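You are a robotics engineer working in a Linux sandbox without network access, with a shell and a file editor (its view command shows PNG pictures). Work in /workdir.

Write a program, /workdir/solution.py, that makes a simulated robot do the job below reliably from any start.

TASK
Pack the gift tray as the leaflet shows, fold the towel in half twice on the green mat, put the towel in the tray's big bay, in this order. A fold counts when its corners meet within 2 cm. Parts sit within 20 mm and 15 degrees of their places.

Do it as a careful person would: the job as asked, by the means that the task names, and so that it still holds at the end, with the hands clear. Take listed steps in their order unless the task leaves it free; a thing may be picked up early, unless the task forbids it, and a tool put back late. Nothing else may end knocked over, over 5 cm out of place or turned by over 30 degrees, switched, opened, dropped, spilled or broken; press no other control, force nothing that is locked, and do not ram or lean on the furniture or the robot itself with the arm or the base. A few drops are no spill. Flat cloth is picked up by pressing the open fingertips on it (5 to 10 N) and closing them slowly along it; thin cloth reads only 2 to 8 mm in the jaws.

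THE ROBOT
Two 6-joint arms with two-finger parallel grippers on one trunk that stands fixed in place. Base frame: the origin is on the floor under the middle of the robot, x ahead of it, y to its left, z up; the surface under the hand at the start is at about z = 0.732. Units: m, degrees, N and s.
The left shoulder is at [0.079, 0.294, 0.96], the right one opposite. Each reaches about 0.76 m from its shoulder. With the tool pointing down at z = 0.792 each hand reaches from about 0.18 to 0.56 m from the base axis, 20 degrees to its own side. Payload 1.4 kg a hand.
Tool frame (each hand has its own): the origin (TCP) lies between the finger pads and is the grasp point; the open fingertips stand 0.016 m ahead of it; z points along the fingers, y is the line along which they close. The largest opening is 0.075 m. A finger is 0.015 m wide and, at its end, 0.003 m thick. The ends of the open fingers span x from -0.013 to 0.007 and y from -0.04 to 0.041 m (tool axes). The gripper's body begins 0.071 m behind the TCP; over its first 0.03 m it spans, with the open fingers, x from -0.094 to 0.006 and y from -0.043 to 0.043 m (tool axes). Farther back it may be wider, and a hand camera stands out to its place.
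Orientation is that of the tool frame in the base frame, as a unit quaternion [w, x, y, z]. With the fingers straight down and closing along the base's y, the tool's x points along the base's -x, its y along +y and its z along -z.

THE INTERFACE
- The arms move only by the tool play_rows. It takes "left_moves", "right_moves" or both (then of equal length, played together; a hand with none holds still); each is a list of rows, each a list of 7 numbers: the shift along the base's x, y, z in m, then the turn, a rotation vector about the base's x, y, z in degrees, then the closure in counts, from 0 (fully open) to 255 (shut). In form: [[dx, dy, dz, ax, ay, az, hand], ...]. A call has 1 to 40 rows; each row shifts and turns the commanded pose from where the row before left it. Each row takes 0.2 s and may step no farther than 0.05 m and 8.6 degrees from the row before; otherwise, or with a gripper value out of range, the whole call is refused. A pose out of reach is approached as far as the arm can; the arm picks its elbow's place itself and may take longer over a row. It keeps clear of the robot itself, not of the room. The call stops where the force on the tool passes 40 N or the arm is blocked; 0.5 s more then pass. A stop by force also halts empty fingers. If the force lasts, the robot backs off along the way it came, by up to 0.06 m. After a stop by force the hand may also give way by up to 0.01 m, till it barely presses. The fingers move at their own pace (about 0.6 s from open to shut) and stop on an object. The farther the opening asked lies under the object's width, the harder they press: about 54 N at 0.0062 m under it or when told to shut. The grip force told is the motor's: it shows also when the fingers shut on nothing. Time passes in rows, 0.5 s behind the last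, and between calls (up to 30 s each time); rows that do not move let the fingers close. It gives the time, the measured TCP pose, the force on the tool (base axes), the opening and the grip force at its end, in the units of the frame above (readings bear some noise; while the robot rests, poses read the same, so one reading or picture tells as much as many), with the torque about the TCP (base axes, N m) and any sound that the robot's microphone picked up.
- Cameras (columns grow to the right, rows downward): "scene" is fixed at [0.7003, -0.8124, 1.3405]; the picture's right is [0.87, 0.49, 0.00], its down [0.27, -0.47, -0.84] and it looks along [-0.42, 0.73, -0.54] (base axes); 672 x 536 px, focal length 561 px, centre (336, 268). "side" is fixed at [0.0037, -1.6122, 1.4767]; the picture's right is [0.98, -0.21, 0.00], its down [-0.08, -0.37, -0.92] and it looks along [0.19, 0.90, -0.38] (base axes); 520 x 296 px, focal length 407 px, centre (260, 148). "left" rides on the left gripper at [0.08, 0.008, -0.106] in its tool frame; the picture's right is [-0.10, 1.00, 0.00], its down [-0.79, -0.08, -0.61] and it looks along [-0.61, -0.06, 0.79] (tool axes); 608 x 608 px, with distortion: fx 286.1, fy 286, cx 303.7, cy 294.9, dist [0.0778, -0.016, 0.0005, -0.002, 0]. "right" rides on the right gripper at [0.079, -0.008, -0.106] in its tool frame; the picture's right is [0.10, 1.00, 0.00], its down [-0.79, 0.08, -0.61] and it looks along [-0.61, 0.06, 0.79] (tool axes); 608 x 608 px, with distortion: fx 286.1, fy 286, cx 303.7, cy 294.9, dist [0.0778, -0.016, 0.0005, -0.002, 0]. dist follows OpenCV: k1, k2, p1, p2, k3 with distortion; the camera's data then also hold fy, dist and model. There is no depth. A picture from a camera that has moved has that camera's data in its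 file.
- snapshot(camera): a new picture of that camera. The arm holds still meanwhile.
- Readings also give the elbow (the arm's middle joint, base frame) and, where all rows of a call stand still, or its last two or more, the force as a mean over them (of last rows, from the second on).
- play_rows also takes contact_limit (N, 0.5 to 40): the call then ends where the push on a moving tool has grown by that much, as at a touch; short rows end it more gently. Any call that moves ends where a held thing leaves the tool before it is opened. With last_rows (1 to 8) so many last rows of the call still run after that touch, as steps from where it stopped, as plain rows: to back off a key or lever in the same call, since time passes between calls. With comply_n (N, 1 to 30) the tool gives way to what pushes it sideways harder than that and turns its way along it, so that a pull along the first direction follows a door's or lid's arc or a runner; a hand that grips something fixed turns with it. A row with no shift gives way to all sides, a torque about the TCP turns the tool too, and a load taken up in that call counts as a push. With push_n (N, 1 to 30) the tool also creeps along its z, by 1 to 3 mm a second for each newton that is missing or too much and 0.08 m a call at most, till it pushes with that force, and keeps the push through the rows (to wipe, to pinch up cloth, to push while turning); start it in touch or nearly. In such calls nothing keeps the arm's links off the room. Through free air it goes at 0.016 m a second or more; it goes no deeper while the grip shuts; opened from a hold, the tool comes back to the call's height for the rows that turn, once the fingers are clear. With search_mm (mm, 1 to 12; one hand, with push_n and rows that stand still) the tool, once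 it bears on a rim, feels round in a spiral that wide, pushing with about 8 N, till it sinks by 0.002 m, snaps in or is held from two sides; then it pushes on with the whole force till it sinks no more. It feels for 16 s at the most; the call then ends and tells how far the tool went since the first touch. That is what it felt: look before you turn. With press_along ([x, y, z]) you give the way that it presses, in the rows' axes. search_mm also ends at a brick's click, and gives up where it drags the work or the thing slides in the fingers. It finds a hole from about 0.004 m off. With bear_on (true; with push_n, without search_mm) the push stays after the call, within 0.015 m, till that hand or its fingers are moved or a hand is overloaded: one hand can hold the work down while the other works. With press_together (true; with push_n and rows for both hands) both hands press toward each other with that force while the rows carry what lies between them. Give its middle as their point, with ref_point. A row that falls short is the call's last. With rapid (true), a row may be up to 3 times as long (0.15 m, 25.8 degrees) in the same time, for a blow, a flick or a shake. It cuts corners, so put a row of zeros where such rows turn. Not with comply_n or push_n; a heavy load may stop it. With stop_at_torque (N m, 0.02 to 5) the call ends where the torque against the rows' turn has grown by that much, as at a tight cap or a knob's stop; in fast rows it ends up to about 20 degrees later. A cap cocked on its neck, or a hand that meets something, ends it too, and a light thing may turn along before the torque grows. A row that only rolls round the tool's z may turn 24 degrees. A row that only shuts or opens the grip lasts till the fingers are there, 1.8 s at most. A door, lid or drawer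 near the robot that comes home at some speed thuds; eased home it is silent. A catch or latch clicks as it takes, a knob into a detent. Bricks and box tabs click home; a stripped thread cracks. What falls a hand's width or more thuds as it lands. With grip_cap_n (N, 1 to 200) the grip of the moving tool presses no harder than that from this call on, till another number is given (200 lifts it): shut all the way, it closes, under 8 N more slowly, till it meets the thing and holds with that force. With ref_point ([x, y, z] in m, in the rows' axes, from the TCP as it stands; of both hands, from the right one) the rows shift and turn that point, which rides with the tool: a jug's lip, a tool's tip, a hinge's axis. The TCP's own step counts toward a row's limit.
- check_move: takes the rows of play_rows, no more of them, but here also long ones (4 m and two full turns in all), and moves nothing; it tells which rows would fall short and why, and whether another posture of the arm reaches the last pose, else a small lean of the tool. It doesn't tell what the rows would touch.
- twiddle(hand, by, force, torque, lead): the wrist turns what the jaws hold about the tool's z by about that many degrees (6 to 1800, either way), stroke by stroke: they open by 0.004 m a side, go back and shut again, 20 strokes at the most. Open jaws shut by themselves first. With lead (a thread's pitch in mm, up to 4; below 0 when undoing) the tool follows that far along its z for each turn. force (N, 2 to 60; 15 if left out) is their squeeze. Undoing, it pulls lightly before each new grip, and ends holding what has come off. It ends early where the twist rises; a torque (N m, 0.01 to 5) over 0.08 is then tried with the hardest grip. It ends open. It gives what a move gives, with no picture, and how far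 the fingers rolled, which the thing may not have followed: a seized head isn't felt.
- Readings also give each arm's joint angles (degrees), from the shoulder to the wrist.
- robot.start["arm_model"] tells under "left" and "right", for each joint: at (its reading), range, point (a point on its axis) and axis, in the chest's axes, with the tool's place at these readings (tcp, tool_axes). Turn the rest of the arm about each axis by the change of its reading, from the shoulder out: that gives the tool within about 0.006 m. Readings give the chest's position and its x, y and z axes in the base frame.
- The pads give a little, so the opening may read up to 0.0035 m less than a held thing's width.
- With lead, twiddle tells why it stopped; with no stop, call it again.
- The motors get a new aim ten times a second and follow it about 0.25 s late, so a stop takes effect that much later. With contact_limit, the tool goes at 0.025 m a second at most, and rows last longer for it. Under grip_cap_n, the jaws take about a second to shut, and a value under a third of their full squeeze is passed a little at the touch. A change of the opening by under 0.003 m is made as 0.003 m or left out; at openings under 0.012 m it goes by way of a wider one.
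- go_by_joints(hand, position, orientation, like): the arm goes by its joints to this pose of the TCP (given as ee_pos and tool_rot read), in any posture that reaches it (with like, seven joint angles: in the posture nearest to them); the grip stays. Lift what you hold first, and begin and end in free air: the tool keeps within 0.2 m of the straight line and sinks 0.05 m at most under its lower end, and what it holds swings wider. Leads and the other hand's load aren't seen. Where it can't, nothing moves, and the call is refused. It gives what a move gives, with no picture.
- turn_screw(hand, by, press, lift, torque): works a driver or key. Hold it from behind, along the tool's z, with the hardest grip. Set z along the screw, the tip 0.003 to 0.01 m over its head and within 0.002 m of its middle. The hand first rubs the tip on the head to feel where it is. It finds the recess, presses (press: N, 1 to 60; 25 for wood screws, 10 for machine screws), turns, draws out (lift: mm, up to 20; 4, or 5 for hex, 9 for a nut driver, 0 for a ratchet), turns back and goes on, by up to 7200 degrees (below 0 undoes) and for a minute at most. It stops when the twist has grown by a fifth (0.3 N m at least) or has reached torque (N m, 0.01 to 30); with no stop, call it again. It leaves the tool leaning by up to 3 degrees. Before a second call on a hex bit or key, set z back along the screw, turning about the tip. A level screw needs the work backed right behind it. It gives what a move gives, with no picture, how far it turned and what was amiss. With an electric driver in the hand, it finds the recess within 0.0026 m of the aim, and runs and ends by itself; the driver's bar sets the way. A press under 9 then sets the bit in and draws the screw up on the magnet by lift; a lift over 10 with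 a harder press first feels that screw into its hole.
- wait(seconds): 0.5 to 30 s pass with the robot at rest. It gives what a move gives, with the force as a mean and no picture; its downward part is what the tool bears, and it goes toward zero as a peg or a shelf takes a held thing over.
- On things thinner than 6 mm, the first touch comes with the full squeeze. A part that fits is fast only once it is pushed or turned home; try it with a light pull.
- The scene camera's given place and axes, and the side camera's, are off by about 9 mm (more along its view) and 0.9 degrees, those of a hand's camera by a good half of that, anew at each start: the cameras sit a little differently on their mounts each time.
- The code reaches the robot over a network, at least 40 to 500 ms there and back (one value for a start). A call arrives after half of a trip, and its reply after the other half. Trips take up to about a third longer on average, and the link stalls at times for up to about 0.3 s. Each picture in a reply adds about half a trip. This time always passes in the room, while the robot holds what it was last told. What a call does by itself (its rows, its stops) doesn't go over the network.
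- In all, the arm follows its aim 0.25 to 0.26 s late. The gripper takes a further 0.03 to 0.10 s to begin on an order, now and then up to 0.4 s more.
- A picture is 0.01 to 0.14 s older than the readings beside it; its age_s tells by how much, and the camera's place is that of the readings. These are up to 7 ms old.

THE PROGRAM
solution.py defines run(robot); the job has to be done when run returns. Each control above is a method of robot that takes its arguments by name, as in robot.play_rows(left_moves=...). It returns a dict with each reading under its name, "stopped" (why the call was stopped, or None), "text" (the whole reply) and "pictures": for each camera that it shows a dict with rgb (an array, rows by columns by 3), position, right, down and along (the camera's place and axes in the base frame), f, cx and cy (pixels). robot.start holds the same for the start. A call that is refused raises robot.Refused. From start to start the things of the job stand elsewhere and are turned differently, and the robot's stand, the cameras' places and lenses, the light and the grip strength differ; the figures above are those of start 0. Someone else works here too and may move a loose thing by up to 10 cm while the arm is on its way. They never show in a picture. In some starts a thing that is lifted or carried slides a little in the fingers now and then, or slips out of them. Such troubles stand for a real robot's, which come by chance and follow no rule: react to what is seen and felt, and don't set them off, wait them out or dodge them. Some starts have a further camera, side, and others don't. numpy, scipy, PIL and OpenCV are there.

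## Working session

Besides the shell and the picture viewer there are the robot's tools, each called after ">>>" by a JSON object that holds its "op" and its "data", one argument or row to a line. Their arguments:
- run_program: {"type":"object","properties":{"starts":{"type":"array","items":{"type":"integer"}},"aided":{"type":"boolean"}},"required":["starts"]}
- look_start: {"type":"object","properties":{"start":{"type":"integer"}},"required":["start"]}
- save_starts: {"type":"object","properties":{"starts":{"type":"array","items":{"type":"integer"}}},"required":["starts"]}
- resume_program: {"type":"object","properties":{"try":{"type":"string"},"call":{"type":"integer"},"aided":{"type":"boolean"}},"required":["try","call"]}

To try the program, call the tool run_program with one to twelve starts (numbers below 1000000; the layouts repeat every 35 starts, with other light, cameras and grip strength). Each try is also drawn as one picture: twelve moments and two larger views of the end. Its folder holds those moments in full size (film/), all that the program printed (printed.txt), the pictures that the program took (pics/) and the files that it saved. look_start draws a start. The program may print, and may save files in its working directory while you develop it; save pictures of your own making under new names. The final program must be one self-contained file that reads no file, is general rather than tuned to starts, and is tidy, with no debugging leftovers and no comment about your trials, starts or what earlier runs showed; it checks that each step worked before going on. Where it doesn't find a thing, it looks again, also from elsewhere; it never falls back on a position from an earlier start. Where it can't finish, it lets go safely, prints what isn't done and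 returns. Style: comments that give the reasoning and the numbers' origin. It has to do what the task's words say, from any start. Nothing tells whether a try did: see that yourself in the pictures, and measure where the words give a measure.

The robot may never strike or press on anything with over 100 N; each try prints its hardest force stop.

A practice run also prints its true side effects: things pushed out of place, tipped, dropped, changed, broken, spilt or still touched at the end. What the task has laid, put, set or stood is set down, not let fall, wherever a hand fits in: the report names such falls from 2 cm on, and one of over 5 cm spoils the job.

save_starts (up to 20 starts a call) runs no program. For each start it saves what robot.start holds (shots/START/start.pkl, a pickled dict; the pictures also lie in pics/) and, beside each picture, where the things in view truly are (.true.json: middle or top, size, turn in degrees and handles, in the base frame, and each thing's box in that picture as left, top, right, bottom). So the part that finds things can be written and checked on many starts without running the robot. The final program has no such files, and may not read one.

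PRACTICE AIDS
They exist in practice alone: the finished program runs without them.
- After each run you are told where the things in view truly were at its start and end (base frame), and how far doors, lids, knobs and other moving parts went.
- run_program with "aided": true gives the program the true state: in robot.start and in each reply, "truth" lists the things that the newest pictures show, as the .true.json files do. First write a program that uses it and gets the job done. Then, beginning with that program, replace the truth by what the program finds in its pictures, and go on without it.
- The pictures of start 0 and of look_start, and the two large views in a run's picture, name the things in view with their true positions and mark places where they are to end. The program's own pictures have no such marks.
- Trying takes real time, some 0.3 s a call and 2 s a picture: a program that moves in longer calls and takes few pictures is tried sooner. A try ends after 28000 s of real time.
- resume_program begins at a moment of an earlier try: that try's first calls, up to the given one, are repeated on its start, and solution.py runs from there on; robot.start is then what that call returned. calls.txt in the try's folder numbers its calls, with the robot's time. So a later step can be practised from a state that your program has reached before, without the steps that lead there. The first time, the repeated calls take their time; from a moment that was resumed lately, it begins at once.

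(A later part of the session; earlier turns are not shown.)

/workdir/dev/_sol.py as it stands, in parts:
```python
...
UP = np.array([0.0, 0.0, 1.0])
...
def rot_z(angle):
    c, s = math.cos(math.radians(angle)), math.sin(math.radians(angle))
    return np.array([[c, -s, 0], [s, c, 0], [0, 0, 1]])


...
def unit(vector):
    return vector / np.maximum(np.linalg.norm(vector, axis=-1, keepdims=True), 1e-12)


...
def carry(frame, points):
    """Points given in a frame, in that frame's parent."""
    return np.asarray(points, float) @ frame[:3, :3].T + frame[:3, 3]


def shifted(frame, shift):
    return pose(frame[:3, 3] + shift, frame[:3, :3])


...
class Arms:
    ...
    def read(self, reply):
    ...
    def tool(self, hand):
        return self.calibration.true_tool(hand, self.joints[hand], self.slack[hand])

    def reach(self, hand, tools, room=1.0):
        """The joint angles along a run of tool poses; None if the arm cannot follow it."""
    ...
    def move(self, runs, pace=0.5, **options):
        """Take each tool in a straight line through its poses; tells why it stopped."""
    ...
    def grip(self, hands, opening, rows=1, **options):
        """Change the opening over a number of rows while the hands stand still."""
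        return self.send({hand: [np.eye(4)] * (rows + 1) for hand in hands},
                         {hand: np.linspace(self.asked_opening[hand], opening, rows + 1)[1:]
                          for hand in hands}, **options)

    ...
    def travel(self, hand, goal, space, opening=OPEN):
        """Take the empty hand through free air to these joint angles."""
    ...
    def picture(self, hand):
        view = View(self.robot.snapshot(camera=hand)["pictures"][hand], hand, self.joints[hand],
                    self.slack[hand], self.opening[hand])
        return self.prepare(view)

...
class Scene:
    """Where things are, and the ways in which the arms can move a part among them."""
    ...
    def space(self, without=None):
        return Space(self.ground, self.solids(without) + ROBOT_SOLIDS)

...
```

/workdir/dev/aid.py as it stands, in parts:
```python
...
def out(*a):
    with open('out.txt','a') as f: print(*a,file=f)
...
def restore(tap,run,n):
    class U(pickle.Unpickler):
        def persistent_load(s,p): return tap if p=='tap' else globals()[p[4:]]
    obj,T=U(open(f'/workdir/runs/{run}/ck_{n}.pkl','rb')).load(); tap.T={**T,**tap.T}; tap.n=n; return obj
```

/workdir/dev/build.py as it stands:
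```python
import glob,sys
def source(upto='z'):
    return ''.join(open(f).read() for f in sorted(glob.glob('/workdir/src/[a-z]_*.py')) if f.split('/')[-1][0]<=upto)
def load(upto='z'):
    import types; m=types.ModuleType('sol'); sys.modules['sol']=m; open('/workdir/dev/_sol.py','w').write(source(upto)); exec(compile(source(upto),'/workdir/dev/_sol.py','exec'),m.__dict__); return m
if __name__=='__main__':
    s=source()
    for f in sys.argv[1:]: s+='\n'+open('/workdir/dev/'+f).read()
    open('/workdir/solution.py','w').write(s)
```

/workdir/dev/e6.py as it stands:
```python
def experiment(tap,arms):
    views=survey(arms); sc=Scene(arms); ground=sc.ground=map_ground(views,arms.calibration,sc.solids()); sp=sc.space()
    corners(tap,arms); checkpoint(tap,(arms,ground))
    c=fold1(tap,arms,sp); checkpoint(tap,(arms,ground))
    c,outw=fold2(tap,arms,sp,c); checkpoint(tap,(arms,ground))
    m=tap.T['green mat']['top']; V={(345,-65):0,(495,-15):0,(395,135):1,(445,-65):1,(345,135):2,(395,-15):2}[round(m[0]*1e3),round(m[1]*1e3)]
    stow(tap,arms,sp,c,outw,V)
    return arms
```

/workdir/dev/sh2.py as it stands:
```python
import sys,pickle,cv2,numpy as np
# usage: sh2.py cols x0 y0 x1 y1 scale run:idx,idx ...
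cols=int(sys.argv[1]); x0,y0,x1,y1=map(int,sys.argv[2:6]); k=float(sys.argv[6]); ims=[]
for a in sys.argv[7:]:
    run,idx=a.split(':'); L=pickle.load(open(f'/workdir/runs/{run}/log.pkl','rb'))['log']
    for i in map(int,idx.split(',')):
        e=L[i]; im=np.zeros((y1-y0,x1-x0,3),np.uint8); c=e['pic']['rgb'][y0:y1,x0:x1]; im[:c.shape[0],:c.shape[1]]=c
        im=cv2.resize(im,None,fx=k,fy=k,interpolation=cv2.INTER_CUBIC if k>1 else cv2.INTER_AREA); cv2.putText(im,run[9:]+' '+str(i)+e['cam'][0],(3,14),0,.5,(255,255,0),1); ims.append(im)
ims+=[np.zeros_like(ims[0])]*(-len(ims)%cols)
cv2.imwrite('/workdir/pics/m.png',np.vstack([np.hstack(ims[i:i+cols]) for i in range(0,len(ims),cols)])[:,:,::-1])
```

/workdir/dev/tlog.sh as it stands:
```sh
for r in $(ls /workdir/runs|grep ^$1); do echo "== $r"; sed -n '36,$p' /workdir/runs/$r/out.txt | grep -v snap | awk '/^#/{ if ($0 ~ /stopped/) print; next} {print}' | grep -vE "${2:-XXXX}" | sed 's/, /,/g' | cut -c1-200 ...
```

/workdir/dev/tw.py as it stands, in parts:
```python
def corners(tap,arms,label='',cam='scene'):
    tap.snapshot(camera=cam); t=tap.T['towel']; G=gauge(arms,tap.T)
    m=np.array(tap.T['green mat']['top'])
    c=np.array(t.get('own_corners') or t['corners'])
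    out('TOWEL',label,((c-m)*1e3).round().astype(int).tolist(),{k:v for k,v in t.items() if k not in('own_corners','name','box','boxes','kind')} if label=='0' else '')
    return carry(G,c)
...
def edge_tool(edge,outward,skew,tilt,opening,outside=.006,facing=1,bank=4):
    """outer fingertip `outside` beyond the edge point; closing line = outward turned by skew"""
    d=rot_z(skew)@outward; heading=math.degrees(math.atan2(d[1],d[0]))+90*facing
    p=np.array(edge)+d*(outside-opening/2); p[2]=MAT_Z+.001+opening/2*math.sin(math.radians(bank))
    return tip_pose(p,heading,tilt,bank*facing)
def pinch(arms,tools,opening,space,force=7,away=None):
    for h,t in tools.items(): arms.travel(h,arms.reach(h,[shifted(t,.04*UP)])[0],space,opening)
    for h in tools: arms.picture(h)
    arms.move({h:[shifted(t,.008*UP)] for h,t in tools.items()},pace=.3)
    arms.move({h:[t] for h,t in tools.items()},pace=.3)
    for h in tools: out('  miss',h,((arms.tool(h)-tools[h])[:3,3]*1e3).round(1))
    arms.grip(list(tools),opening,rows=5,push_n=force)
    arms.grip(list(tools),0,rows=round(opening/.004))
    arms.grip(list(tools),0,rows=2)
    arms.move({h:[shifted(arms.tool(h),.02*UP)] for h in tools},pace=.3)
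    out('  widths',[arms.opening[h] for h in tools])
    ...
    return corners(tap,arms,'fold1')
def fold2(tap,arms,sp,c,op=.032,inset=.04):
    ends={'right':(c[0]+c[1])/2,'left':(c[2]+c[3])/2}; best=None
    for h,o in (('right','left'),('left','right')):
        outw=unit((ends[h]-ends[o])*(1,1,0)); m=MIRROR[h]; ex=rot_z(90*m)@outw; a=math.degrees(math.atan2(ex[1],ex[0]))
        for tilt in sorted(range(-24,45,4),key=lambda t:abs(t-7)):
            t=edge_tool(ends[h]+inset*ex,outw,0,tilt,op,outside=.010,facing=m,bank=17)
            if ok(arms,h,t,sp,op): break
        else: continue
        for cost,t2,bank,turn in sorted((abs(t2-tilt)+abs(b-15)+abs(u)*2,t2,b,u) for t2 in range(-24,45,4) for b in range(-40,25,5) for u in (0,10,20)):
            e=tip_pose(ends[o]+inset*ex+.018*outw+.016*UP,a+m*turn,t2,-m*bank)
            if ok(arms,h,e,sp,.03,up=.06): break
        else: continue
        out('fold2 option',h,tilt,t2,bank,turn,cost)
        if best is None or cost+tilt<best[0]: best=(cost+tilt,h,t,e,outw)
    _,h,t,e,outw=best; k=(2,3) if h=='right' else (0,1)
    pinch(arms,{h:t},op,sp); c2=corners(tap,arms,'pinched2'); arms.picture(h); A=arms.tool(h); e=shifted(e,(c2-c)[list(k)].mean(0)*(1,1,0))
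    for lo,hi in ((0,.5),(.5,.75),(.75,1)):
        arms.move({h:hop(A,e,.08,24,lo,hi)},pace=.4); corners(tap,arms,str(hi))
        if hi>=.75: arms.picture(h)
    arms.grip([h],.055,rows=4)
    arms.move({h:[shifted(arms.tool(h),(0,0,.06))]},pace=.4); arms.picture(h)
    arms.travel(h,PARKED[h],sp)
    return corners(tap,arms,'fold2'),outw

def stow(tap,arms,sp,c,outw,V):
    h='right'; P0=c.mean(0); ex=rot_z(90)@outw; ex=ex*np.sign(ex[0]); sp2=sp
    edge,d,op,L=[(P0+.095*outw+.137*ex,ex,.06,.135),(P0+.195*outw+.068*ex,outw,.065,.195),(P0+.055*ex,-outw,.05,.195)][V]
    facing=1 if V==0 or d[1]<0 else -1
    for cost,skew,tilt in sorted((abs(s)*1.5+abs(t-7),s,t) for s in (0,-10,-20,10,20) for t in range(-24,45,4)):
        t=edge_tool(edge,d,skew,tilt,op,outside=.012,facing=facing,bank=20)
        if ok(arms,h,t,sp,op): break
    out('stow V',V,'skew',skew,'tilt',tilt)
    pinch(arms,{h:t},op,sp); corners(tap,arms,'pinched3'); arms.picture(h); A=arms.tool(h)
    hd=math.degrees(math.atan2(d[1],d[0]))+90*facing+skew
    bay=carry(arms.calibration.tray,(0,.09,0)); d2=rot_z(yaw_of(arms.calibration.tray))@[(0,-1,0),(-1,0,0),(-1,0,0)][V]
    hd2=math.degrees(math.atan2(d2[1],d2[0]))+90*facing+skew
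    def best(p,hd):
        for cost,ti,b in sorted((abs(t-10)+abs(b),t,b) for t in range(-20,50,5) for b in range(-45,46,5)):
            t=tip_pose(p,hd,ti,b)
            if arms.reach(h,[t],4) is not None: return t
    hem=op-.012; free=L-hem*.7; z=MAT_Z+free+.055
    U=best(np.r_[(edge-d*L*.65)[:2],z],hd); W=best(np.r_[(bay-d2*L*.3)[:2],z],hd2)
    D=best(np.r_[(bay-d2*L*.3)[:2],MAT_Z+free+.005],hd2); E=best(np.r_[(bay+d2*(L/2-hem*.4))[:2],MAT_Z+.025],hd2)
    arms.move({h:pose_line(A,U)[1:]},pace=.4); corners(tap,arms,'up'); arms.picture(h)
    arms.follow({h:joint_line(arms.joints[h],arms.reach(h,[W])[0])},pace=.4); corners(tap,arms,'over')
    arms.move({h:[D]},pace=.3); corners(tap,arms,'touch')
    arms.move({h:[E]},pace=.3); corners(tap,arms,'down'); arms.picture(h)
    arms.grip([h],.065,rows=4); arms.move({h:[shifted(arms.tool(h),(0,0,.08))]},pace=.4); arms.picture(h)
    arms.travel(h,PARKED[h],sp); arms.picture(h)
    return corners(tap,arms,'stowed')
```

```bash
cd /workdir; bash dev/tlog.sh 014 'TOWEL (0.5|0.75| |flat|1|pinched |pinched2|over|touch)|CHECK|miss|turn|option'
```

```text
== 014_start0
right skew 0 tilt 8
left skew 0 tilt 8
  widths [0.0028,0.0028]
TOWEL fold1 [[-117,-202,3],[-117,-199,9],[-136,176,11],[-136,180,3]] 
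  widths [0.0022]
TOWEL fold2 [[-213,8,0],[-126,174,20],[-137,174,11],[-137,179,3]] 
stow V 0 skew 0 tilt 8
  widths [0.0096]
TOWEL pinched3 [[-206,10,1],[-122,172,20],[-134,173,11],[-134,178,3]] 
TOWEL up [[-161,27,3],[-115,138,54],[-114,103,21],[-115,98,9]] 
TOWEL down [[17,-237,54],[103,-285,6],[59,-293,12],[58,-290,6]] 
TOWEL stowed [[20,-247,51],[113,-288,6],[62,-292,11],[61,-290,6]] 
== 014_start12
right skew 0 tilt 32
left skew 0 tilt 8
  widths [0.0026,0.0026]
TOWEL fold1 [[-116,-202,3],[-115,-197,14],[-136,175,11],[-138,180,3]] 
  widths [0.0024]
TOWEL fold2 [[-204,0,1],[-123,149,16],[-137,171,11],[-139,177,3]] 
stow V 1 skew 0 tilt 8
  widths [0.0041]
TOWEL pinched3 [[-203,-7,1],[-120,144,16],[-136,171,11],[-139,176,3]] 
TOWEL up [[-135,-3,116],[-86,98,18],[-109,113,7],[-117,104,3]] 
TOWEL down [[-46,-283,7],[89,-352,20],[73,-294,7],[18,-274,6]] 
TOWEL stowed [[-46,-283,7],[89,-353,19],[73,-294,8],[18,-274,6]] 
== 014_start18
right skew 20 tilt 28
left skew 0 tilt 36
  widths [0.003,0.0027]
TOWEL fold1 [[-118,-202,3],[-114,-199,15],[-130,175,14],[-136,180,3]] 
  widths [0.0027]
TOWEL fold2 [[-211,35,1],[-127,171,18],[-131,173,12],[-137,178,3]] 
stow V 1 skew 0 tilt 8
  widths [0.0045]
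TOWEL pinched3 [[-209,20,1],[-113,161,16],[-131,172,14],[-137,178,3]] 
TOWEL up [[-145,31,111],[-63,120,8],[-79,120,6],[-119,59,3]] 
TOWEL down [[11,-263,6],[100,-337,23],[89,-294,8],[-51,-305,5]] 
TOWEL stowed [[12,-262,6],[100,-337,22],[89,-294,8],[-51,-305,5]] 
== 014_start21
right skew 40 tilt 36
left skew 20 tilt 36
  widths [0.0046,0.0022]
TOWEL fold1 [[-108,-202,3],[-111,-201,20],[-127,172,12],[-125,180,3]] 
  widths [0.0024]
TOWEL fold2 [[-203,32,1],[-119,171,16],[-128,170,9],[-126,178,3]] 
stow V 0 skew -10 tilt 44
  widths [0.0084]
TOWEL pinched3 [[-194,28,1],[-119,172,16],[-127,171,9],[-124,179,3]] 
TOWEL up [[-156,9,3],[-91,106,25],[-83,88,8],[-78,95,3]] 
TOWEL down [[-49,-235,56],[71,-261,20],[58,-256,12],[59,-253,6]] 
TOWEL stowed [[-49,-237,57],[71,-261,19],[58,-255,12],[59,-253,6]] 
== 014_start3
right skew 0 tilt 12
left skew 0 tilt 8
  widths [0.0029,0.0027]
TOWEL fold1 [[-117,-202,3],[-117,-199,9],[-137,175,11],[-137,180,3]] 
  widths [0.0026]
TOWEL fold2 [[-212,27,1],[-66,162,18],[-139,166,11],[-137,171,3]] 
stow V 2 skew 20 tilt 44
Traceback (most recent call last):
  File "solution.py",line 1310,in run
    try: arms=experiment(tap,arms) or arms
              ~~~~~~~~~~^^^^^^^^^^
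  File "solution.py",line 1438,in experiment
    stow(tap,arms,sp,c,outw,V)
    ~~~~^^^^^^^^^^^^^^^^^^^^^^
  File "solution.py",line 1413,in stow
    pinch(arms,{h:t},op,sp); corners(tap,arms,'pinched3'); arms.picture(h); A=arms.tool(h)
    ~~~~~^^^^^^^^^^^^^^^^^^
  File "solution.py",line 1339,in pinch
    for h,t in tools.items(): arms.travel(h,arms.reach(h,[shifted(t,.04*UP)])[0],space,opening)
                                            ~~~~~~~~~~~~~~~~~~~~~~~~~~~~~~~~~^^^
TypeError: 'NoneType' object is not subscriptable

== 014_start6
right skew 0 tilt 12
left skew 0 tilt 8
  widths [0.0027,0.0023]
TOWEL fold1 [[-118,-202,3],[-119,-198,9],[-134,178,12],[-136,181,3]] 
  widths [0.0031]
TOWEL fold2 [[-132,161,22],[-130,177,17],[-136,168,10],[-138,170,3]] 
stow V 2 skew 20 tilt 44
Traceback (most recent call last):
  File "solution.py",line 1310,in run
    try: arms=experiment(tap,arms) or arms
              ~~~~~~~~~~^^^^^^^^^^
  File "solution.py",line 1438,in experiment
    stow(tap,arms,sp,c,outw,V)
    ~~~~^^^^^^^^^^^^^^^^^^^^^^
  File "solution.py",line 1413,in stow
    pinch(arms,{h:t},op,sp); corners(tap,arms,'pinched3'); arms.picture(h); A=arms.tool(h)
    ~~~~~^^^^^^^^^^^^^^^^^^
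  File "solution.py",line 1339,in pinch
    for h,t in tools.items(): arms.travel(h,arms.reach(h,[shifted(t,.04*UP)])[0],space,opening)
                              ~~~~~~~~~~~^^^^^^^^^^^^^^^^^^^^^^^^^^^^^^^^^^^^^^^^^^^^^^^^^^^^^^
  File "solution.py",line 965,in travel
    raise Trouble(f"the {hand} arm finds no free way")
<run_path>.Trouble: the right arm finds no free way
```

```bash
cd /workdir; grep CHECK runs/014_start0/out.txt; grep -h -B7 -A1 'pinched2' runs/014_start0/out.txt | cut -c1-200; cat > dev/e7.py <<'EOF'
def experiment(tap,arms):
    arms,ground=restore(tap,'014_start0',70); sc=Scene(arms); sc.ground=ground; sp=sc.space()
    c=corners(tap,arms); h='right'; e=(c[0]+c[1])/2; outw=unit((e-(c[2]+c[3])/2)*(1,1,0)); ex=rot_z(90)@outw; op=.04
    t=edge_tool(e+.04*ex,outw,0,-4,op,outside=.010,facing=1,bank=15)
    arms.travel(h,arms.reach(h,[shifted(t,.04*UP)])[0],sp,op)
    arms.move({h:[shifted(t,.008*UP)]},pace=.3);arms.move({h:[t]},pace=.3); arms.picture(h)
    arms.grip([h],op,rows=5,push_n=7); arms.picture(h)
    for o in (.034,.028,.022,.016,.012,0):
        arms.grip([h],o,rows=2); arms.picture(h); out(o,(carry(arms.tool(h),[(0,s*arms.opening[h]/2,.016) for s in(-1,1)])*1e3).round(1).tolist())
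    arms.move({h:[shifted(arms.tool(h),.035*UP)]},pace=.3); arms.picture(h); corners(tap,arms)
    return arms
EOF
python3 dev/build.py aid.py tw.py e7.py
```

```text
CHECKPOINT 35
CHECKPOINT 66
CHECKPOINT 89
  miss right [-0.3 -0.4  0.9]
#71 t103.1 (233+7.1) 5 {'push_n': 7} r [0.263, -0.2607, 0.7527] [ -2  28 134  26  72  -4] F [0.1, -1.9, 8.4] w 0.0325 0.0  
#72 t105.9 (240+17.5) 8  r [0.2629, -0.255, 0.7524] [ -2  29 134  26  70  -4] F [-1.0, -1.1, 6.5] w 0.0022 53.9  
#73 t106.9 (258+4.1) 2  r [0.2627, -0.2551, 0.7525] [ -2  29 134  26  71  -4] F [0.5, -1.2, 7.1] w 0.0022 54.1  
#74 t108.3 (262+5.9) 4  r [0.2625, -0.2569, 0.7652] [ -2  26 134  29  71  -4] F [2.8, 0.6, -2.4] w 0.0022 53.8  
  widths [0.0022]
#75 snap scene idx 33 (1.6)
TOWEL pinched2 [[-118, -204, 3], [-113, -196, 36], [-137, 174, 11], [-137, 179, 3]] 
#76 snap right idx 34 (1.9)
```

```bash
cd /workdir; sed -i "s/'014_start0',70/'014_start0',66/" dev/e7.py; python3 dev/build.py aid.py tw.py e7.py
```

```text
(no output)
```

>>> {"op": "resume_program", "data": {
  "try": "014_start0",
  "call": 66,
  "aided": true
}}

```text
start 0: the program ran to its end; ended at 114 s after 22 calls; force stops 0; side effects: bath towel is still touched; picture: runs/015_start0/film.png
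truly, at the start (base frame, m): blue left-foot slide middle [0.274, 0.331, 0.761], turned 97.0 degrees; blue right-foot slide middle [0.293, 0.206, 0.761], turned -92.0 degrees; soap bar middle [0.548, 0.342, 0.743], turned 80.0 degrees; nail brush middle [0.415, 0.308, 0.743], turned -90.0 degrees; bubble bath middle [0.653, 0.123, 0.766], turned -3.0 degrees; towel middle [0.345, -0.064, 0.735], its own corners [[0.22, -0.267, 0.735], [0.482, -0.251, 0.736], [0.464, 0.131, 0.735], [0.202, 0.115, 0.735]], 100% lying open; green mat top [0.345, -0.065, 0.732], turned -90.0 degrees; tray's big bay top [0.345, -0.4, 0.735], turned -90.0 degrees; leaflet middle [0.66, -0.153, 0.863], turned -82.0 degrees; gift tray middle [0.345, -0.49, 0.748], turned -90.0 degrees
truly, at the end (base frame, m): blue left-foot slide middle [0.274, 0.331, 0.761], turned 97.0 degrees; blue right-foot slide middle [0.293, 0.206, 0.761], turned -92.0 degrees; soap bar middle [0.548, 0.342, 0.743], turned 80.0 degrees; nail brush middle [0.415, 0.308, 0.743], turned -90.0 degrees; bubble bath middle [0.653, 0.123, 0.766], turned -3.0 degrees; towel middle [0.28, -0.071, 0.741], its own corners [[0.229, -0.268, 0.735], [0.227, -0.258, 0.779], [0.208, 0.108, 0.744], [0.207, 0.113, 0.735]], 50% lying open; green mat top [0.345, -0.065, 0.732], turned -90.0 degrees; tray's big bay top [0.345, -0.4, 0.735], turned -90.0 degrees; gift tray middle [0.345, -0.49, 0.748], turned -90.0 degrees; leaflet middle [0.66, -0.153, 0.863], turned -82.0 degrees
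```

```bash
cd /workdir; grep -v snap runs/015_start0/out.txt | cut -c1-200; python3 dev/sh2.py 5 230 150 390 300 1.85 015_start0:1,2,3,4,5,6,7,8,9
```

```text
TOWEL  [[-117, -202, 3], [-117, -199, 9], [-136, 176, 11], [-136, 180, 3]] 
#68 t98.6 (1+2.2) 9  r [0.2624, -0.2589, 0.8014] [ -1  14 136  33  74  -2] F [-0.4, -1.4, 1.3] w 0.0397 0.0  
#69 t100.4 (3+1.7) 6  r [0.2646, -0.256, 0.7631] [  0  22 138  23  74  -2] F [-1.3, -0.8, 0.6] w 0.0397 0.1  
#70 t101.6 (5+1.5) 3  r [0.2605, -0.2569, 0.7571] [  0  24 138  22  74  -3] F [-0.2, 0.8, 1.2] w 0.0397 0.0  
#72 t103.3 (8+3.3) 5 {'push_n': 7} r [0.2616, -0.256, 0.7535] [  0  24 138  21  74  -2] F [-0.4, -2.0, 9.4] w 0.0397 0.1  
#74 t104.5 (13+3.2) 2  r [0.2621, -0.2575, 0.7527] [  0  25 138  21  74  -2] F [-0.6, -1.7, 7.2] w 0.0338 0.8  
0.034 [[262.6, -273.9, 729.9], [261.7, -241.2, 738.3]]
#76 t105.7 (18+3.0) 2  r [0.2621, -0.2574, 0.752] [  0  25 138  21  74  -2] F [0.3, -2.4, 7.5] w 0.0279 0.5  
0.028 [[262.6, -270.7, 730.3], [262.0, -243.7, 737.3]]
#78 t106.8 (22+3.2) 2  r [0.262, -0.2565, 0.7515] [  0  25 138  20  74  -2] F [0.6, -1.6, 6.5] w 0.0223 0.1  
0.022 [[262.6, -266.9, 730.4], [262.1, -245.4, 736.1]]
#80 t108.2 (27+3.7) 2  r [0.2617, -0.2541, 0.751] [  0  25 138  20  73  -2] F [0.0, -1.2, 6.2] w 0.0149 2.8  
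0.016 [[262.5, -261.3, 730.8], [262.2, -246.9, 734.8]]
#82 t110.8 (33+8.0) 2  r [0.2606, -0.2528, 0.7531] [  0  25 138  21  73  -2] F [0.1, -0.9, 2.1] w 0.0124 2.4 stopped in row 2 (right hand): the held thing left the tool; the commanded pose is now the 
0.012 [[261.5, -258.8, 732.7], [261.3, -246.8, 736.1]]
#84 t112.3 (42+5.9) 2  r [0.2607, -0.2523, 0.7537] [  0  25 138  21  73  -2] F [-0.1, -0.2, 1.5] w 0.0025 54.2  
0 [[261.4, -253.3, 734.6], [261.4, -250.9, 735.3]]
#86 t114.0 (50+5.8) 5  r [0.2612, -0.252, 0.7837] [  0  18 137  29  73  -2] F [0.4, -0.6, -2.0] w 0.0025 53.9  
TOWEL  [[-116, -203, 3], [-118, -193, 47], [-137, 173, 12], [-138, 178, 3]] 
```

View /workdir/pics/m.png

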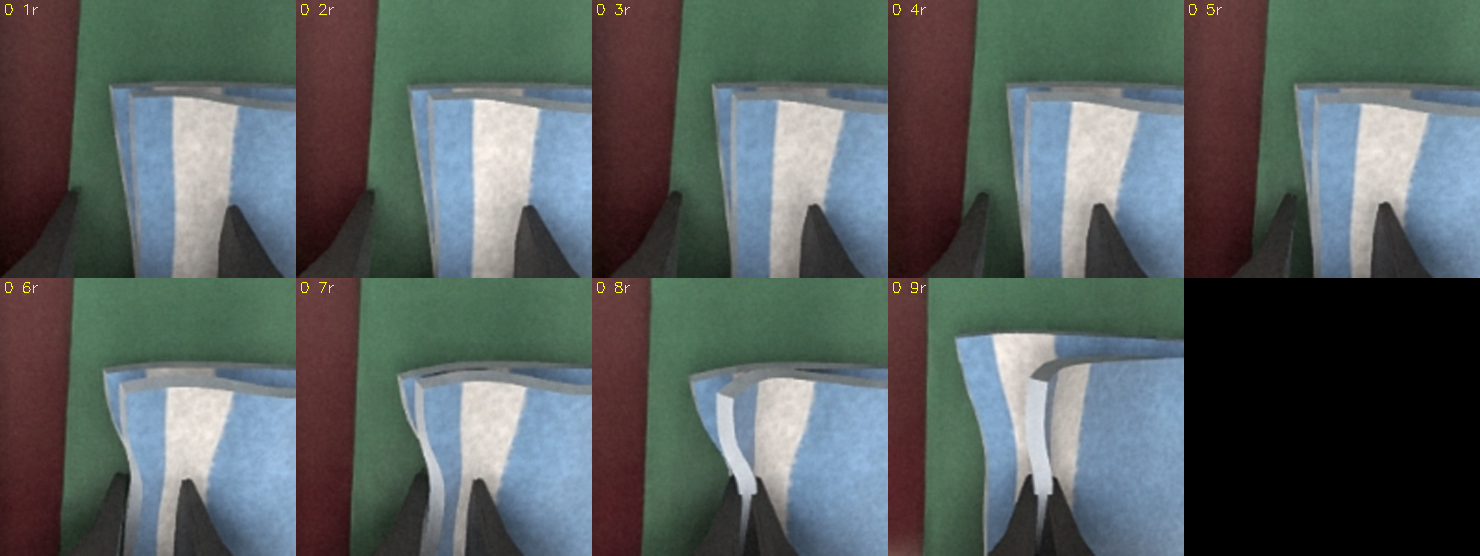

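```bash
cd /workdir; python3 - <<'EOF'
s=open('dev/tw.py').read()
s=s.replace("def fold2(tap,arms,sp,c,op=.032,inset=.04):","def fold2(tap,arms,sp,c,op=.046,inset=.04):")
s=s.replace("op,outside=.010,facing=m,bank=17)","op,outside=.008,facing=m,bank=8)").replace("+.018*outw","+(op-.016)*outw")
s=s.replace("[(P0+.095*outw+.137*ex,ex,.06,.135),(P0+.195*outw+.068*ex,outw,.065,.195)","[(P0+.095*outw+.137*ex,ex,.07,.135),(P0+.195*outw+.068*ex,outw,.07,.195)")
s=s.replace("outside=.012,facing=facing,bank=20)","outside=.012,facing=facing,bank=11)")
s=s.replace("    for h in tools: out('  miss'","    if 0: out('  miss'")
open('dev/tw.py','w').write(s)
EOF
sed -i 's/(345,135):2,(395,-15):2/(345,135):0,(395,-15):1/' dev/e6.py; python3 dev/build.py aid.py tw.py e6.py
```

```text
(no output)
```

>>> {"op": "run_program", "data": {
  "starts": [0,21,12,18,3,6],
  "aided": true
}}

```text
start 0: the program ran to its end; ended at 167 s after 115 calls; force stops 0; side effects: none; picture: runs/016_start0/film.png
truly, at the start (base frame, m): blue left-foot slide middle [0.274, 0.331, 0.761], turned 97.0 degrees; blue right-foot slide middle [0.293, 0.206, 0.761], turned -92.0 degrees; soap bar middle [0.548, 0.342, 0.743], turned 80.0 degrees; nail brush middle [0.415, 0.308, 0.743], turned -90.0 degrees; bubble bath middle [0.653, 0.123, 0.766], turned -3.0 degrees; towel middle [0.345, -0.064, 0.735], its own corners [[0.22, -0.267, 0.735], [0.482, -0.251, 0.736], [0.464, 0.131, 0.735], [0.202, 0.115, 0.735]], 100% lying open; green mat top [0.345, -0.065, 0.732], turned -90.0 degrees; tray's big bay top [0.345, -0.4, 0.735], turned -90.0 degrees; leaflet middle [0.66, -0.153, 0.863], turned -82.0 degrees; gift tray middle [0.345, -0.49, 0.748], turned -90.0 degrees
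truly, at the end (base frame, m): blue left-foot slide middle [0.274, 0.331, 0.761], turned 97.0 degrees; blue right-foot slide middle [0.293, 0.206, 0.761], turned -92.0 degrees; soap bar middle [0.548, 0.342, 0.743], turned 80.0 degrees; nail brush middle [0.415, 0.308, 0.743], turned -90.0 degrees; towel middle [0.341, -0.391, 0.756], its own corners [[0.424, -0.334, 0.743], [0.419, -0.347, 0.738], [0.395, -0.37, 0.737], [0.374, -0.388, 0.738]], 21% lying open; green mat top [0.345, -0.065, 0.732], turned -90.0 degrees; tray's big bay top [0.345, -0.4, 0.735], turned -90.0 degrees; gift tray middle [0.345, -0.49, 0.748], turned -90.0 degrees; small grey right-foot slide middle [0.405, -0.767, 0.761], turned 93.0 degrees

start 21: the program ran to its end; ended at 168 s after 115 calls; force stops 0; side effects: none; picture: runs/016_start21/film.png
truly, at the start (base frame, m): blue left-foot slide middle [0.415, 0.349, 0.761], turned 88.0 degrees; blue right-foot slide middle [0.435, 0.25, 0.761], turned -92.0 degrees; soap bar middle [0.756, 0.206, 0.743], turned -59.0 degrees; nail brush middle [0.648, 0.307, 0.743], turned 73.0 degrees; bubble bath middle [0.357, 0.434, 0.766], turned 175.0 degrees; towel middle [0.495, -0.014, 0.735], its own corners [[0.37, -0.217, 0.735], [0.632, -0.201, 0.736], [0.614, 0.181, 0.735], [0.352, 0.165, 0.735]], 100% lying open; green mat top [0.495, -0.015, 0.732], turned -90.0 degrees; tray's big bay top [0.495, -0.35, 0.735], turned -90.0 degrees; gift tray middle [0.495, -0.44, 0.748], turned -90.0 degrees
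truly, at the end (base frame, m): blue left-foot slide middle [0.415, 0.349, 0.761], turned 88.0 degrees; blue right-foot slide middle [0.435, 0.25, 0.761], turned -92.0 degrees; soap bar middle [0.756, 0.206, 0.743], turned -59.0 degrees; nail brush middle [0.648, 0.307, 0.743], turned 73.0 degrees; bubble bath middle [0.357, 0.434, 0.766], turned 175.0 degrees; towel middle [0.484, -0.365, 0.751], its own corners [[0.541, -0.283, 0.774], [0.552, -0.287, 0.738], [0.524, -0.312, 0.737], [0.509, -0.328, 0.738]], 24% lying open; green mat top [0.495, -0.015, 0.732], turned -90.0 degrees; tray's big bay top [0.495, -0.35, 0.735], turned -90.0 degrees; gift tray middle [0.495, -0.44, 0.748], turned -90.0 degrees

start 12: the program ran to its end; ended at 171 s after 115 calls; force stops 0; side effects: none; picture: runs/016_start12/film.png
truly, at the start (base frame, m): blue left-foot slide middle [0.348, 0.516, 0.761], turned 93.0 degrees; blue right-foot slide middle [0.324, 0.412, 0.761], turned -93.0 degrees; soap bar middle [0.616, 0.398, 0.743], turned 55.0 degrees; nail brush middle [0.633, 0.548, 0.743], turned -110.0 degrees; bubble bath middle [0.354, 0.597, 0.766], turned 131.0 degrees; towel middle [0.395, 0.136, 0.735], its own corners [[0.27, -0.067, 0.735], [0.532, -0.051, 0.736], [0.514, 0.331, 0.735], [0.252, 0.315, 0.735]], 100% lying open; green mat top [0.395, 0.135, 0.732], turned -90.0 degrees; tray's big bay top [0.395, -0.2, 0.735], turned -90.0 degrees; gift tray middle [0.395, -0.29, 0.748], turned -90.0 degrees
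truly, at the end (base frame, m): blue left-foot slide middle [0.348, 0.516, 0.761], turned 93.0 degrees; blue right-foot slide middle [0.324, 0.412, 0.761], turned -93.0 degrees; soap bar middle [0.616, 0.398, 0.743], turned 55.0 degrees; nail brush middle [0.633, 0.548, 0.743], turned -110.0 degrees; bubble bath middle [0.354, 0.597, 0.766], turned 131.0 degrees; towel middle [0.366, -0.192, 0.752], its own corners [[0.423, -0.267, 0.738], [0.422, -0.255, 0.744], [0.462, -0.243, 0.738], [0.456, -0.262, 0.746]], 25% lying open; green mat top [0.395, 0.135, 0.732], turned -90.0 degrees; tray's big bay top [0.395, -0.2, 0.735], turned -90.0 degrees; gift tray middle [0.395, -0.29, 0.748], turned -90.0 degrees; small grey right-foot slide middle [0.455, -0.567, 0.761], turned 93.0 degrees; yellow tie head middle [0.339, -0.701, 0.737], turned -101.0 degrees; small yellow left-foot slide middle [0.452, -0.756, 0.762], turned 90.0 degrees

start 18: the program ran to its end; ended at 218 s after 115 calls; force stops 0; side effects: none; picture: runs/016_start18/film.png
truly, at the start (base frame, m): blue left-foot slide middle [0.394, 0.346, 0.761], turned 86.0 degrees; blue right-foot slide middle [0.356, 0.216, 0.761], turned -96.0 degrees; soap bar middle [0.546, 0.339, 0.743], turned -1.0 degrees; nail brush middle [0.614, 0.243, 0.743], turned -143.0 degrees; bubble bath middle [0.521, 0.237, 0.766], turned -169.0 degrees; towel middle [0.445, -0.064, 0.735], its own corners [[0.32, -0.267, 0.735], [0.582, -0.251, 0.736], [0.564, 0.131, 0.735], [0.302, 0.115, 0.735]], 100% lying open; green mat top [0.445, -0.065, 0.732], turned -90.0 degrees; tray's big bay top [0.445, -0.4, 0.735], turned -90.0 degrees
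truly, at the end (base frame, m): blue left-foot slide middle [0.394, 0.346, 0.761], turned 86.0 degrees; blue right-foot slide middle [0.356, 0.216, 0.761], turned -96.0 degrees; soap bar middle [0.546, 0.339, 0.743], turned -1.0 degrees; nail brush middle [0.614, 0.243, 0.743], turned -143.0 degrees; bubble bath middle [0.521, 0.237, 0.766], turned -169.0 degrees; towel middle [0.443, -0.404, 0.75], its own corners [[0.528, -0.335, 0.743], [0.551, -0.368, 0.74], [0.532, -0.341, 0.74], [0.508, -0.365, 0.737]], 26% lying open; green mat top [0.445, -0.065, 0.732], turned -90.0 degrees; tray's big bay top [0.445, -0.4, 0.735], turned -90.0 degrees; gift tray middle [0.445, -0.49, 0.748], turned -90.0 degrees

start 3: the program ran to its end; ended at 185 s after 115 calls; force stops 0; side effects: none; picture: runs/016_start3/film.png
truly, at the start (base frame, m): blue left-foot slide middle [0.287, 0.516, 0.761], turned 84.0 degrees; blue right-foot slide middle [0.262, 0.394, 0.761], turned -97.0 degrees; soap bar middle [0.451, 0.461, 0.743], turned -72.0 degrees; nail brush middle [0.482, 0.544, 0.743], turned 82.0 degrees; bubble bath middle [0.586, 0.332, 0.766], turned 44.0 degrees; towel middle [0.345, 0.136, 0.735], its own corners [[0.22, -0.067, 0.735], [0.482, -0.051, 0.736], [0.464, 0.331, 0.735], [0.202, 0.315, 0.735]], 100% lying open; green mat top [0.345, 0.135, 0.732], turned -90.0 degrees; tray's big bay top [0.345, -0.2, 0.735], turned -90.0 degrees; gift tray middle [0.345, -0.29, 0.748], turned -90.0 degrees; leaflet middle [0.669, 0.038, 0.863], turned -99.0 degrees
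truly, at the end (base frame, m): blue left-foot slide middle [0.287, 0.516, 0.761], turned 84.0 degrees; blue right-foot slide middle [0.262, 0.394, 0.761], turned -97.0 degrees; soap bar middle [0.451, 0.461, 0.743], turned -72.0 degrees; nail brush middle [0.482, 0.544, 0.743], turned 82.0 degrees; bubble bath middle [0.586, 0.332, 0.766], turned 44.0 degrees; towel middle [0.345, -0.217, 0.749], its own corners [[0.286, -0.168, 0.737], [0.265, -0.152, 0.752], [0.256, -0.145, 0.758], [0.282, -0.13, 0.765]], 27% lying open; green mat top [0.345, 0.135, 0.732], turned -90.0 degrees; tray's big bay top [0.345, -0.2, 0.735], turned -90.0 degrees; gift tray middle [0.345, -0.29, 0.748], turned -90.0 degrees; small grey right-foot slide middle [0.405, -0.567, 0.761], turned 93.0 degrees; yellow tie head middle [0.289, -0.701, 0.737], turned -101.0 degrees; small yellow left-foot slide middle [0.402, -0.756, 0.762], turned 90.0 degrees

start 6: the program ran to its end; ended at 167 s after 115 calls; force stops 0; side effects: none; picture: runs/016_start6/film.png
truly, at the start (base frame, m): blue left-foot slide middle [0.432, 0.399, 0.761], turned 94.0 degrees; blue right-foot slide middle [0.309, 0.284, 0.761], turned -97.0 degrees; soap bar middle [0.583, 0.154, 0.744], turned 169.0 degrees; nail brush middle [0.677, 0.275, 0.743], turned 91.0 degrees; bubble bath middle [0.585, 0.3, 0.766], turned 97.0 degrees; towel middle [0.395, -0.014, 0.735], its own corners [[0.27, -0.217, 0.735], [0.532, -0.201, 0.736], [0.514, 0.181, 0.735], [0.252, 0.165, 0.735]], 100% lying open; green mat top [0.395, -0.015, 0.732], turned -90.0 degrees; tray's big bay top [0.395, -0.35, 0.735], turned -90.0 degrees; gift tray middle [0.395, -0.44, 0.748], turned -90.0 degrees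; leaflet middle [0.696, -0.231, 0.863], turned -96.0 degrees
truly, at the end (base frame, m): blue left-foot slide middle [0.432, 0.399, 0.761], turned 94.0 degrees; blue right-foot slide middle [0.309, 0.284, 0.761], turned -97.0 degrees; soap bar middle [0.583, 0.154, 0.744], turned 169.0 degrees; nail brush middle [0.677, 0.275, 0.743], turned 91.0 degrees; bubble bath middle [0.585, 0.3, 0.766], turned 97.0 degrees; towel middle [0.399, -0.325, 0.756], its own corners [[0.482, -0.299, 0.751], [0.484, -0.311, 0.75], [0.437, -0.352, 0.738], [0.381, -0.276, 0.779]], 24% lying open; green mat top [0.395, -0.015, 0.732], turned -90.0 degrees; tray's big bay top [0.395, -0.35, 0.735], turned -90.0 degrees; gift tray middle [0.395, -0.44, 0.748], turned -90.0 degrees; small grey right-foot slide middle [0.455, -0.717, 0.761], turned 93.0 degrees
```

```bash
cd /workdir; bash dev/tlog.sh 016 'TOWEL (0.5|0.75| |flat|pinched )|CHECK|miss|turn|option|^(left|right) skew' | awk '/^==/{n=0} /TOWEL 1/{n++; if(n==1) next} {print}';  python3 dev/sh2.py 7 0 170 480 536 .45 016_start0:33,38,41,43,44,46,47,48,49,52; cp pics/m.png pics/m1.png;  python3 dev/sh2.py 6 54 0 554 420 .5 016_start{0,21,3,12,18,6}:34,40,44,46,51,53; grep snap runs/016_start12/out.txt | awk '{printf "%s%s ",$5,substr($3,1,1)}'
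```

```text
== 016_start0
#44 t68.1 (104+7.8) 6  l [0.4604,0.1021,0.7545] [ 27  62  63  60  80 -59] F [6.0,-3.4,0.0] w 0.0065 0.2 r [0.4736,-0.2188,0.7541] [ 13  52  82  50  80 -80] F [1.7,-0.1,0.1] w 0.0043 2.3 stopped in row
  widths [0.0025,0.0025]
TOWEL fold1 [[-117,-202,3],[-120,-199,10],[-141,175,12],[-137,180,3]] 
  widths [0.0071]
TOWEL pinched2 [[-102,-199,31],[-101,-199,43],[-143,168,12],[-138,173,3]] 
TOWEL 1 [[-109,123,44],[-116,127,55],[-143,168,12],[-138,173,3]] 
TOWEL fold2 [[-138,156,23],[-133,177,19],[-143,168,10],[-138,173,3]] 
stow V 0 skew 0 tilt 8
#95 t140.6 (292+14.8) 18  r [0.3086,0.024,0.7616] [ 49  52  81  49  72 -44] F [0.5,1.0,1.6] w 0.0186 3.8 stopped in row 13 (right hand): the held thing left the tool; the commanded pose is now the mea
  widths [0.009]
TOWEL pinched3 [[-126,157,24],[-120,178,18],[-131,169,10],[-128,174,3]] 
TOWEL up [[-118,166,80],[-83,171,69],[-71,151,48],[-54,125,15]] 
TOWEL over [[86,-266,75],[87,-301,64],[58,-307,44],[42,-330,20]] 
TOWEL touch [[81,-277,25],[75,-311,12],[51,-312,6],[31,-331,6]] 
TOWEL down [[75,-287,17],[72,-297,6],[51,-321,5],[32,-340,6]] 
TOWEL stowed [[79,-269,11],[74,-282,6],[50,-305,5],[29,-323,6]] 
== 016_start12
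  widths [0.0024,0.0029]
TOWEL fold1 [[-114,-202,3],[-110,-200,15],[-134,175,12],[-138,180,3]] 
  widths [0.007]
TOWEL pinched2 [[-118,-193,3],[-114,-190,15],[-126,159,48],[-128,179,11]] 
TOWEL 1 [[-118,-192,3],[-114,-189,15],[-105,-175,51],[-109,-140,29]] 
TOWEL fold2 [[-118,-192,3],[-115,-190,9],[-108,-198,14],[-117,-187,25]] 
stow V 1 skew 0 tilt 20
  widths [0.0114]
TOWEL pinched3 [[-113,-180,3],[-110,-176,10],[-103,-183,14],[-113,-170,24]] 
TOWEL up [[-126,-80,28],[-113,-92,40],[-101,-130,39],[-121,-138,61]] 
TOWEL over [[26,-395,41],[36,-385,55],[64,-376,54],[70,-397,75]] 
TOWEL touch [[28,-399,6],[28,-388,12],[63,-379,6],[64,-398,20]] 
TOWEL down [[26,-402,6],[26,-390,12],[66,-378,6],[59,-398,16]] 
TOWEL stowed [[28,-402,6],[27,-390,12],[67,-378,6],[61,-397,14]] 
== 016_start18
  widths [0.0025,0.0025]
TOWEL fold1 [[-118,-202,3],[-114,-203,11],[-135,172,15],[-132,180,3]] 
  widths [0.0065]
TOWEL pinched2 [[-109,-200,24],[-95,-207,34],[-138,163,16],[-134,175,3]] 
TOWEL 1 [[-126,123,40],[-113,120,52],[-139,164,12],[-134,175,3]] 
TOWEL fold2 [[-137,154,23],[-133,178,21],[-139,163,12],[-134,175,3]] 
stow V 1 skew 0 tilt 8
  widths [0.0115]
TOWEL pinched3 [[-135,141,22],[-130,166,21],[-137,153,12],[-132,164,3]] 
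TOWEL up [[-133,127,85],[-113,122,54],[-125,101,55],[-113,83,32]] 
TOWEL over [[80,-265,85],[76,-292,52],[58,-270,57],[39,-292,29]] 
TOWEL touch [[85,-268,41],[81,-297,8],[61,-274,13],[40,-296,6]] 
TOWEL down [[61,-265,12],[82,-294,8],[61,-269,7],[40,-295,5]] 
TOWEL stowed [[83,-270,11],[106,-303,8],[87,-276,8],[63,-300,5]] 
== 016_start21
  widths [0.0022,0.0022]
TOWEL fold1 [[-108,-201,3],[-107,-201,11],[-126,172,12],[-126,180,3]] 
#72 t107.1 (208+7.5) 12  r [0.4312,-0.1977,0.7527] [ 11  43 100  30  82   8] F [-3.5,-1.3,3.3] w 0.0134 3.5 stopped in row 8 (right hand): the held thing left the tool; the commanded pose is now the m
  widths [0.0064]
TOWEL pinched2 [[-105,-194,32],[-100,-185,49],[-128,168,11],[-128,176,3]] 
TOWEL 1 [[-107,118,48],[-122,136,49],[-128,168,11],[-128,176,3]] 
TOWEL fold2 [[-125,163,28],[-124,181,15],[-128,168,10],[-128,176,3]] 
stow V 0 skew -10 tilt 40
  widths [0.0097]
TOWEL pinched3 [[-118,164,25],[-117,183,13],[-120,169,9],[-121,177,3]] 
TOWEL up [[-89,104,32],[-81,116,21],[-67,86,18],[-58,83,9]] 
TOWEL over [[32,-271,35],[42,-282,22],[17,-292,20],[8,-298,9]] 
TOWEL touch [[48,-248,9],[42,-282,5],[18,-287,6],[3,-303,13]] 
TOWEL down [[39,-270,41],[50,-272,9],[26,-297,5],[11,-316,5]] 
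TOWEL stowed [[46,-268,42],[57,-272,6],[29,-297,5],[14,-313,6]] 
== 016_start3
  widths [0.0027,0.0024]
TOWEL fold1 [[-115,-202,3],[-113,-199,9],[-140,175,11],[-138,180,3]] 
  widths [0.007]
TOWEL pinched2 [[-117,-193,3],[-116,-190,9],[-137,170,46],[-127,179,13]] 
TOWEL 1 [[-117,-193,3],[-116,-190,9],[-116,-167,53],[-107,-140,29]] 
TOWEL fold2 [[-117,-193,3],[-116,-190,9],[-118,-197,15],[-118,-187,25]] 
stow V 0 skew 0 tilt 8
  widths [0.0122]
TOWEL pinched3 [[-113,-189,3],[-110,-184,9],[-112,-192,15],[-112,-179,26]] 
TOWEL up [[-60,-151,11],[-63,-153,30],[-69,-163,31],[-104,-144,35]] 
TOWEL over [[-58,-300,20],[-62,-292,40],[-73,-283,42],[-51,-252,45]] 
TOWEL touch [[-59,-303,6],[-73,-280,6],[-82,-273,6],[-47,-253,6]] 
TOWEL down [[-59,-303,5],[-78,-287,20],[-87,-280,27],[-60,-266,34]] 
TOWEL stowed [[-59,-303,5],[-80,-287,20],[-89,-280,26],[-63,-265,33]] 
== 016_start6
#44 t73.0 (104+22.1) 6  l [0.5185,0.1484,0.7536] [ 20  68  50  64  81 -67] F [-1.1,-0.2,0.4] w 0.0035 0.0 r [0.5245,-0.1709,0.7556] [ 16  74  39  75  76 -78] F [1.5,0.0,1.0] w 0.0051 0.1 stopped in ro
  widths [0.0023,0.0]
TOWEL fold1 [[-118,-202,3],[-112,-193,10],[98,104,3],[-137,180,3]] 
  widths [0.0043]
TOWEL pinched2 [[-103,-208,10],[-88,-210,31],[97,99,3],[-141,162,3]] 
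TOWEL 1 [[-19,69,33],[-13,70,39],[101,107,3],[-142,162,3]] 
TOWEL fold2 [[-19,123,24],[-12,130,21],[100,106,3],[-141,162,3]] 
stow V 1 skew 0 tilt 8
#95 t139.4 (292+17.3) 18  r [0.4106,-0.0601,0.7573] [ 28  43 101  22  84  44] F [-0.1,-0.5,1.1] w 0.0105 3.4 stopped in row 15 (right hand): the held thing left the tool; the commanded pose is now the
  widths [0.007]
TOWEL pinched3 [[-14,115,20],[-7,122,13],[102,100,3],[-140,162,3]] 
TOWEL up [[-14,96,77],[-5,94,69],[91,24,55],[-90,10,3]] 
TOWEL over [[85,-259,67],[88,-269,60],[65,-332,32],[-7,-208,3]] 
TOWEL touch [[81,-265,25],[83,-275,17],[49,-331,7],[6,-201,12]] 
TOWEL down [[81,-286,23],[82,-297,21],[37,-337,6],[-17,-267,48]] 
TOWEL stowed [[87,-284,19],[89,-296,18],[42,-337,6],[-14,-261,47]] 
0l 1l 2l 3l 4l 5l 6l 7l 8r 9r 10r 11r 12r 13r 14r 15s 16s 17r 18l 19s 20l 21r 22s 23s 24l 25r 26s 27l 28r 29l 30r 31s 32l 33s 34l 35s 36s 37l 38s 39l 40l 41s 42r 43s 44r 45s 46r 47s 48s 49s 50r 51r 52r 53s 
```

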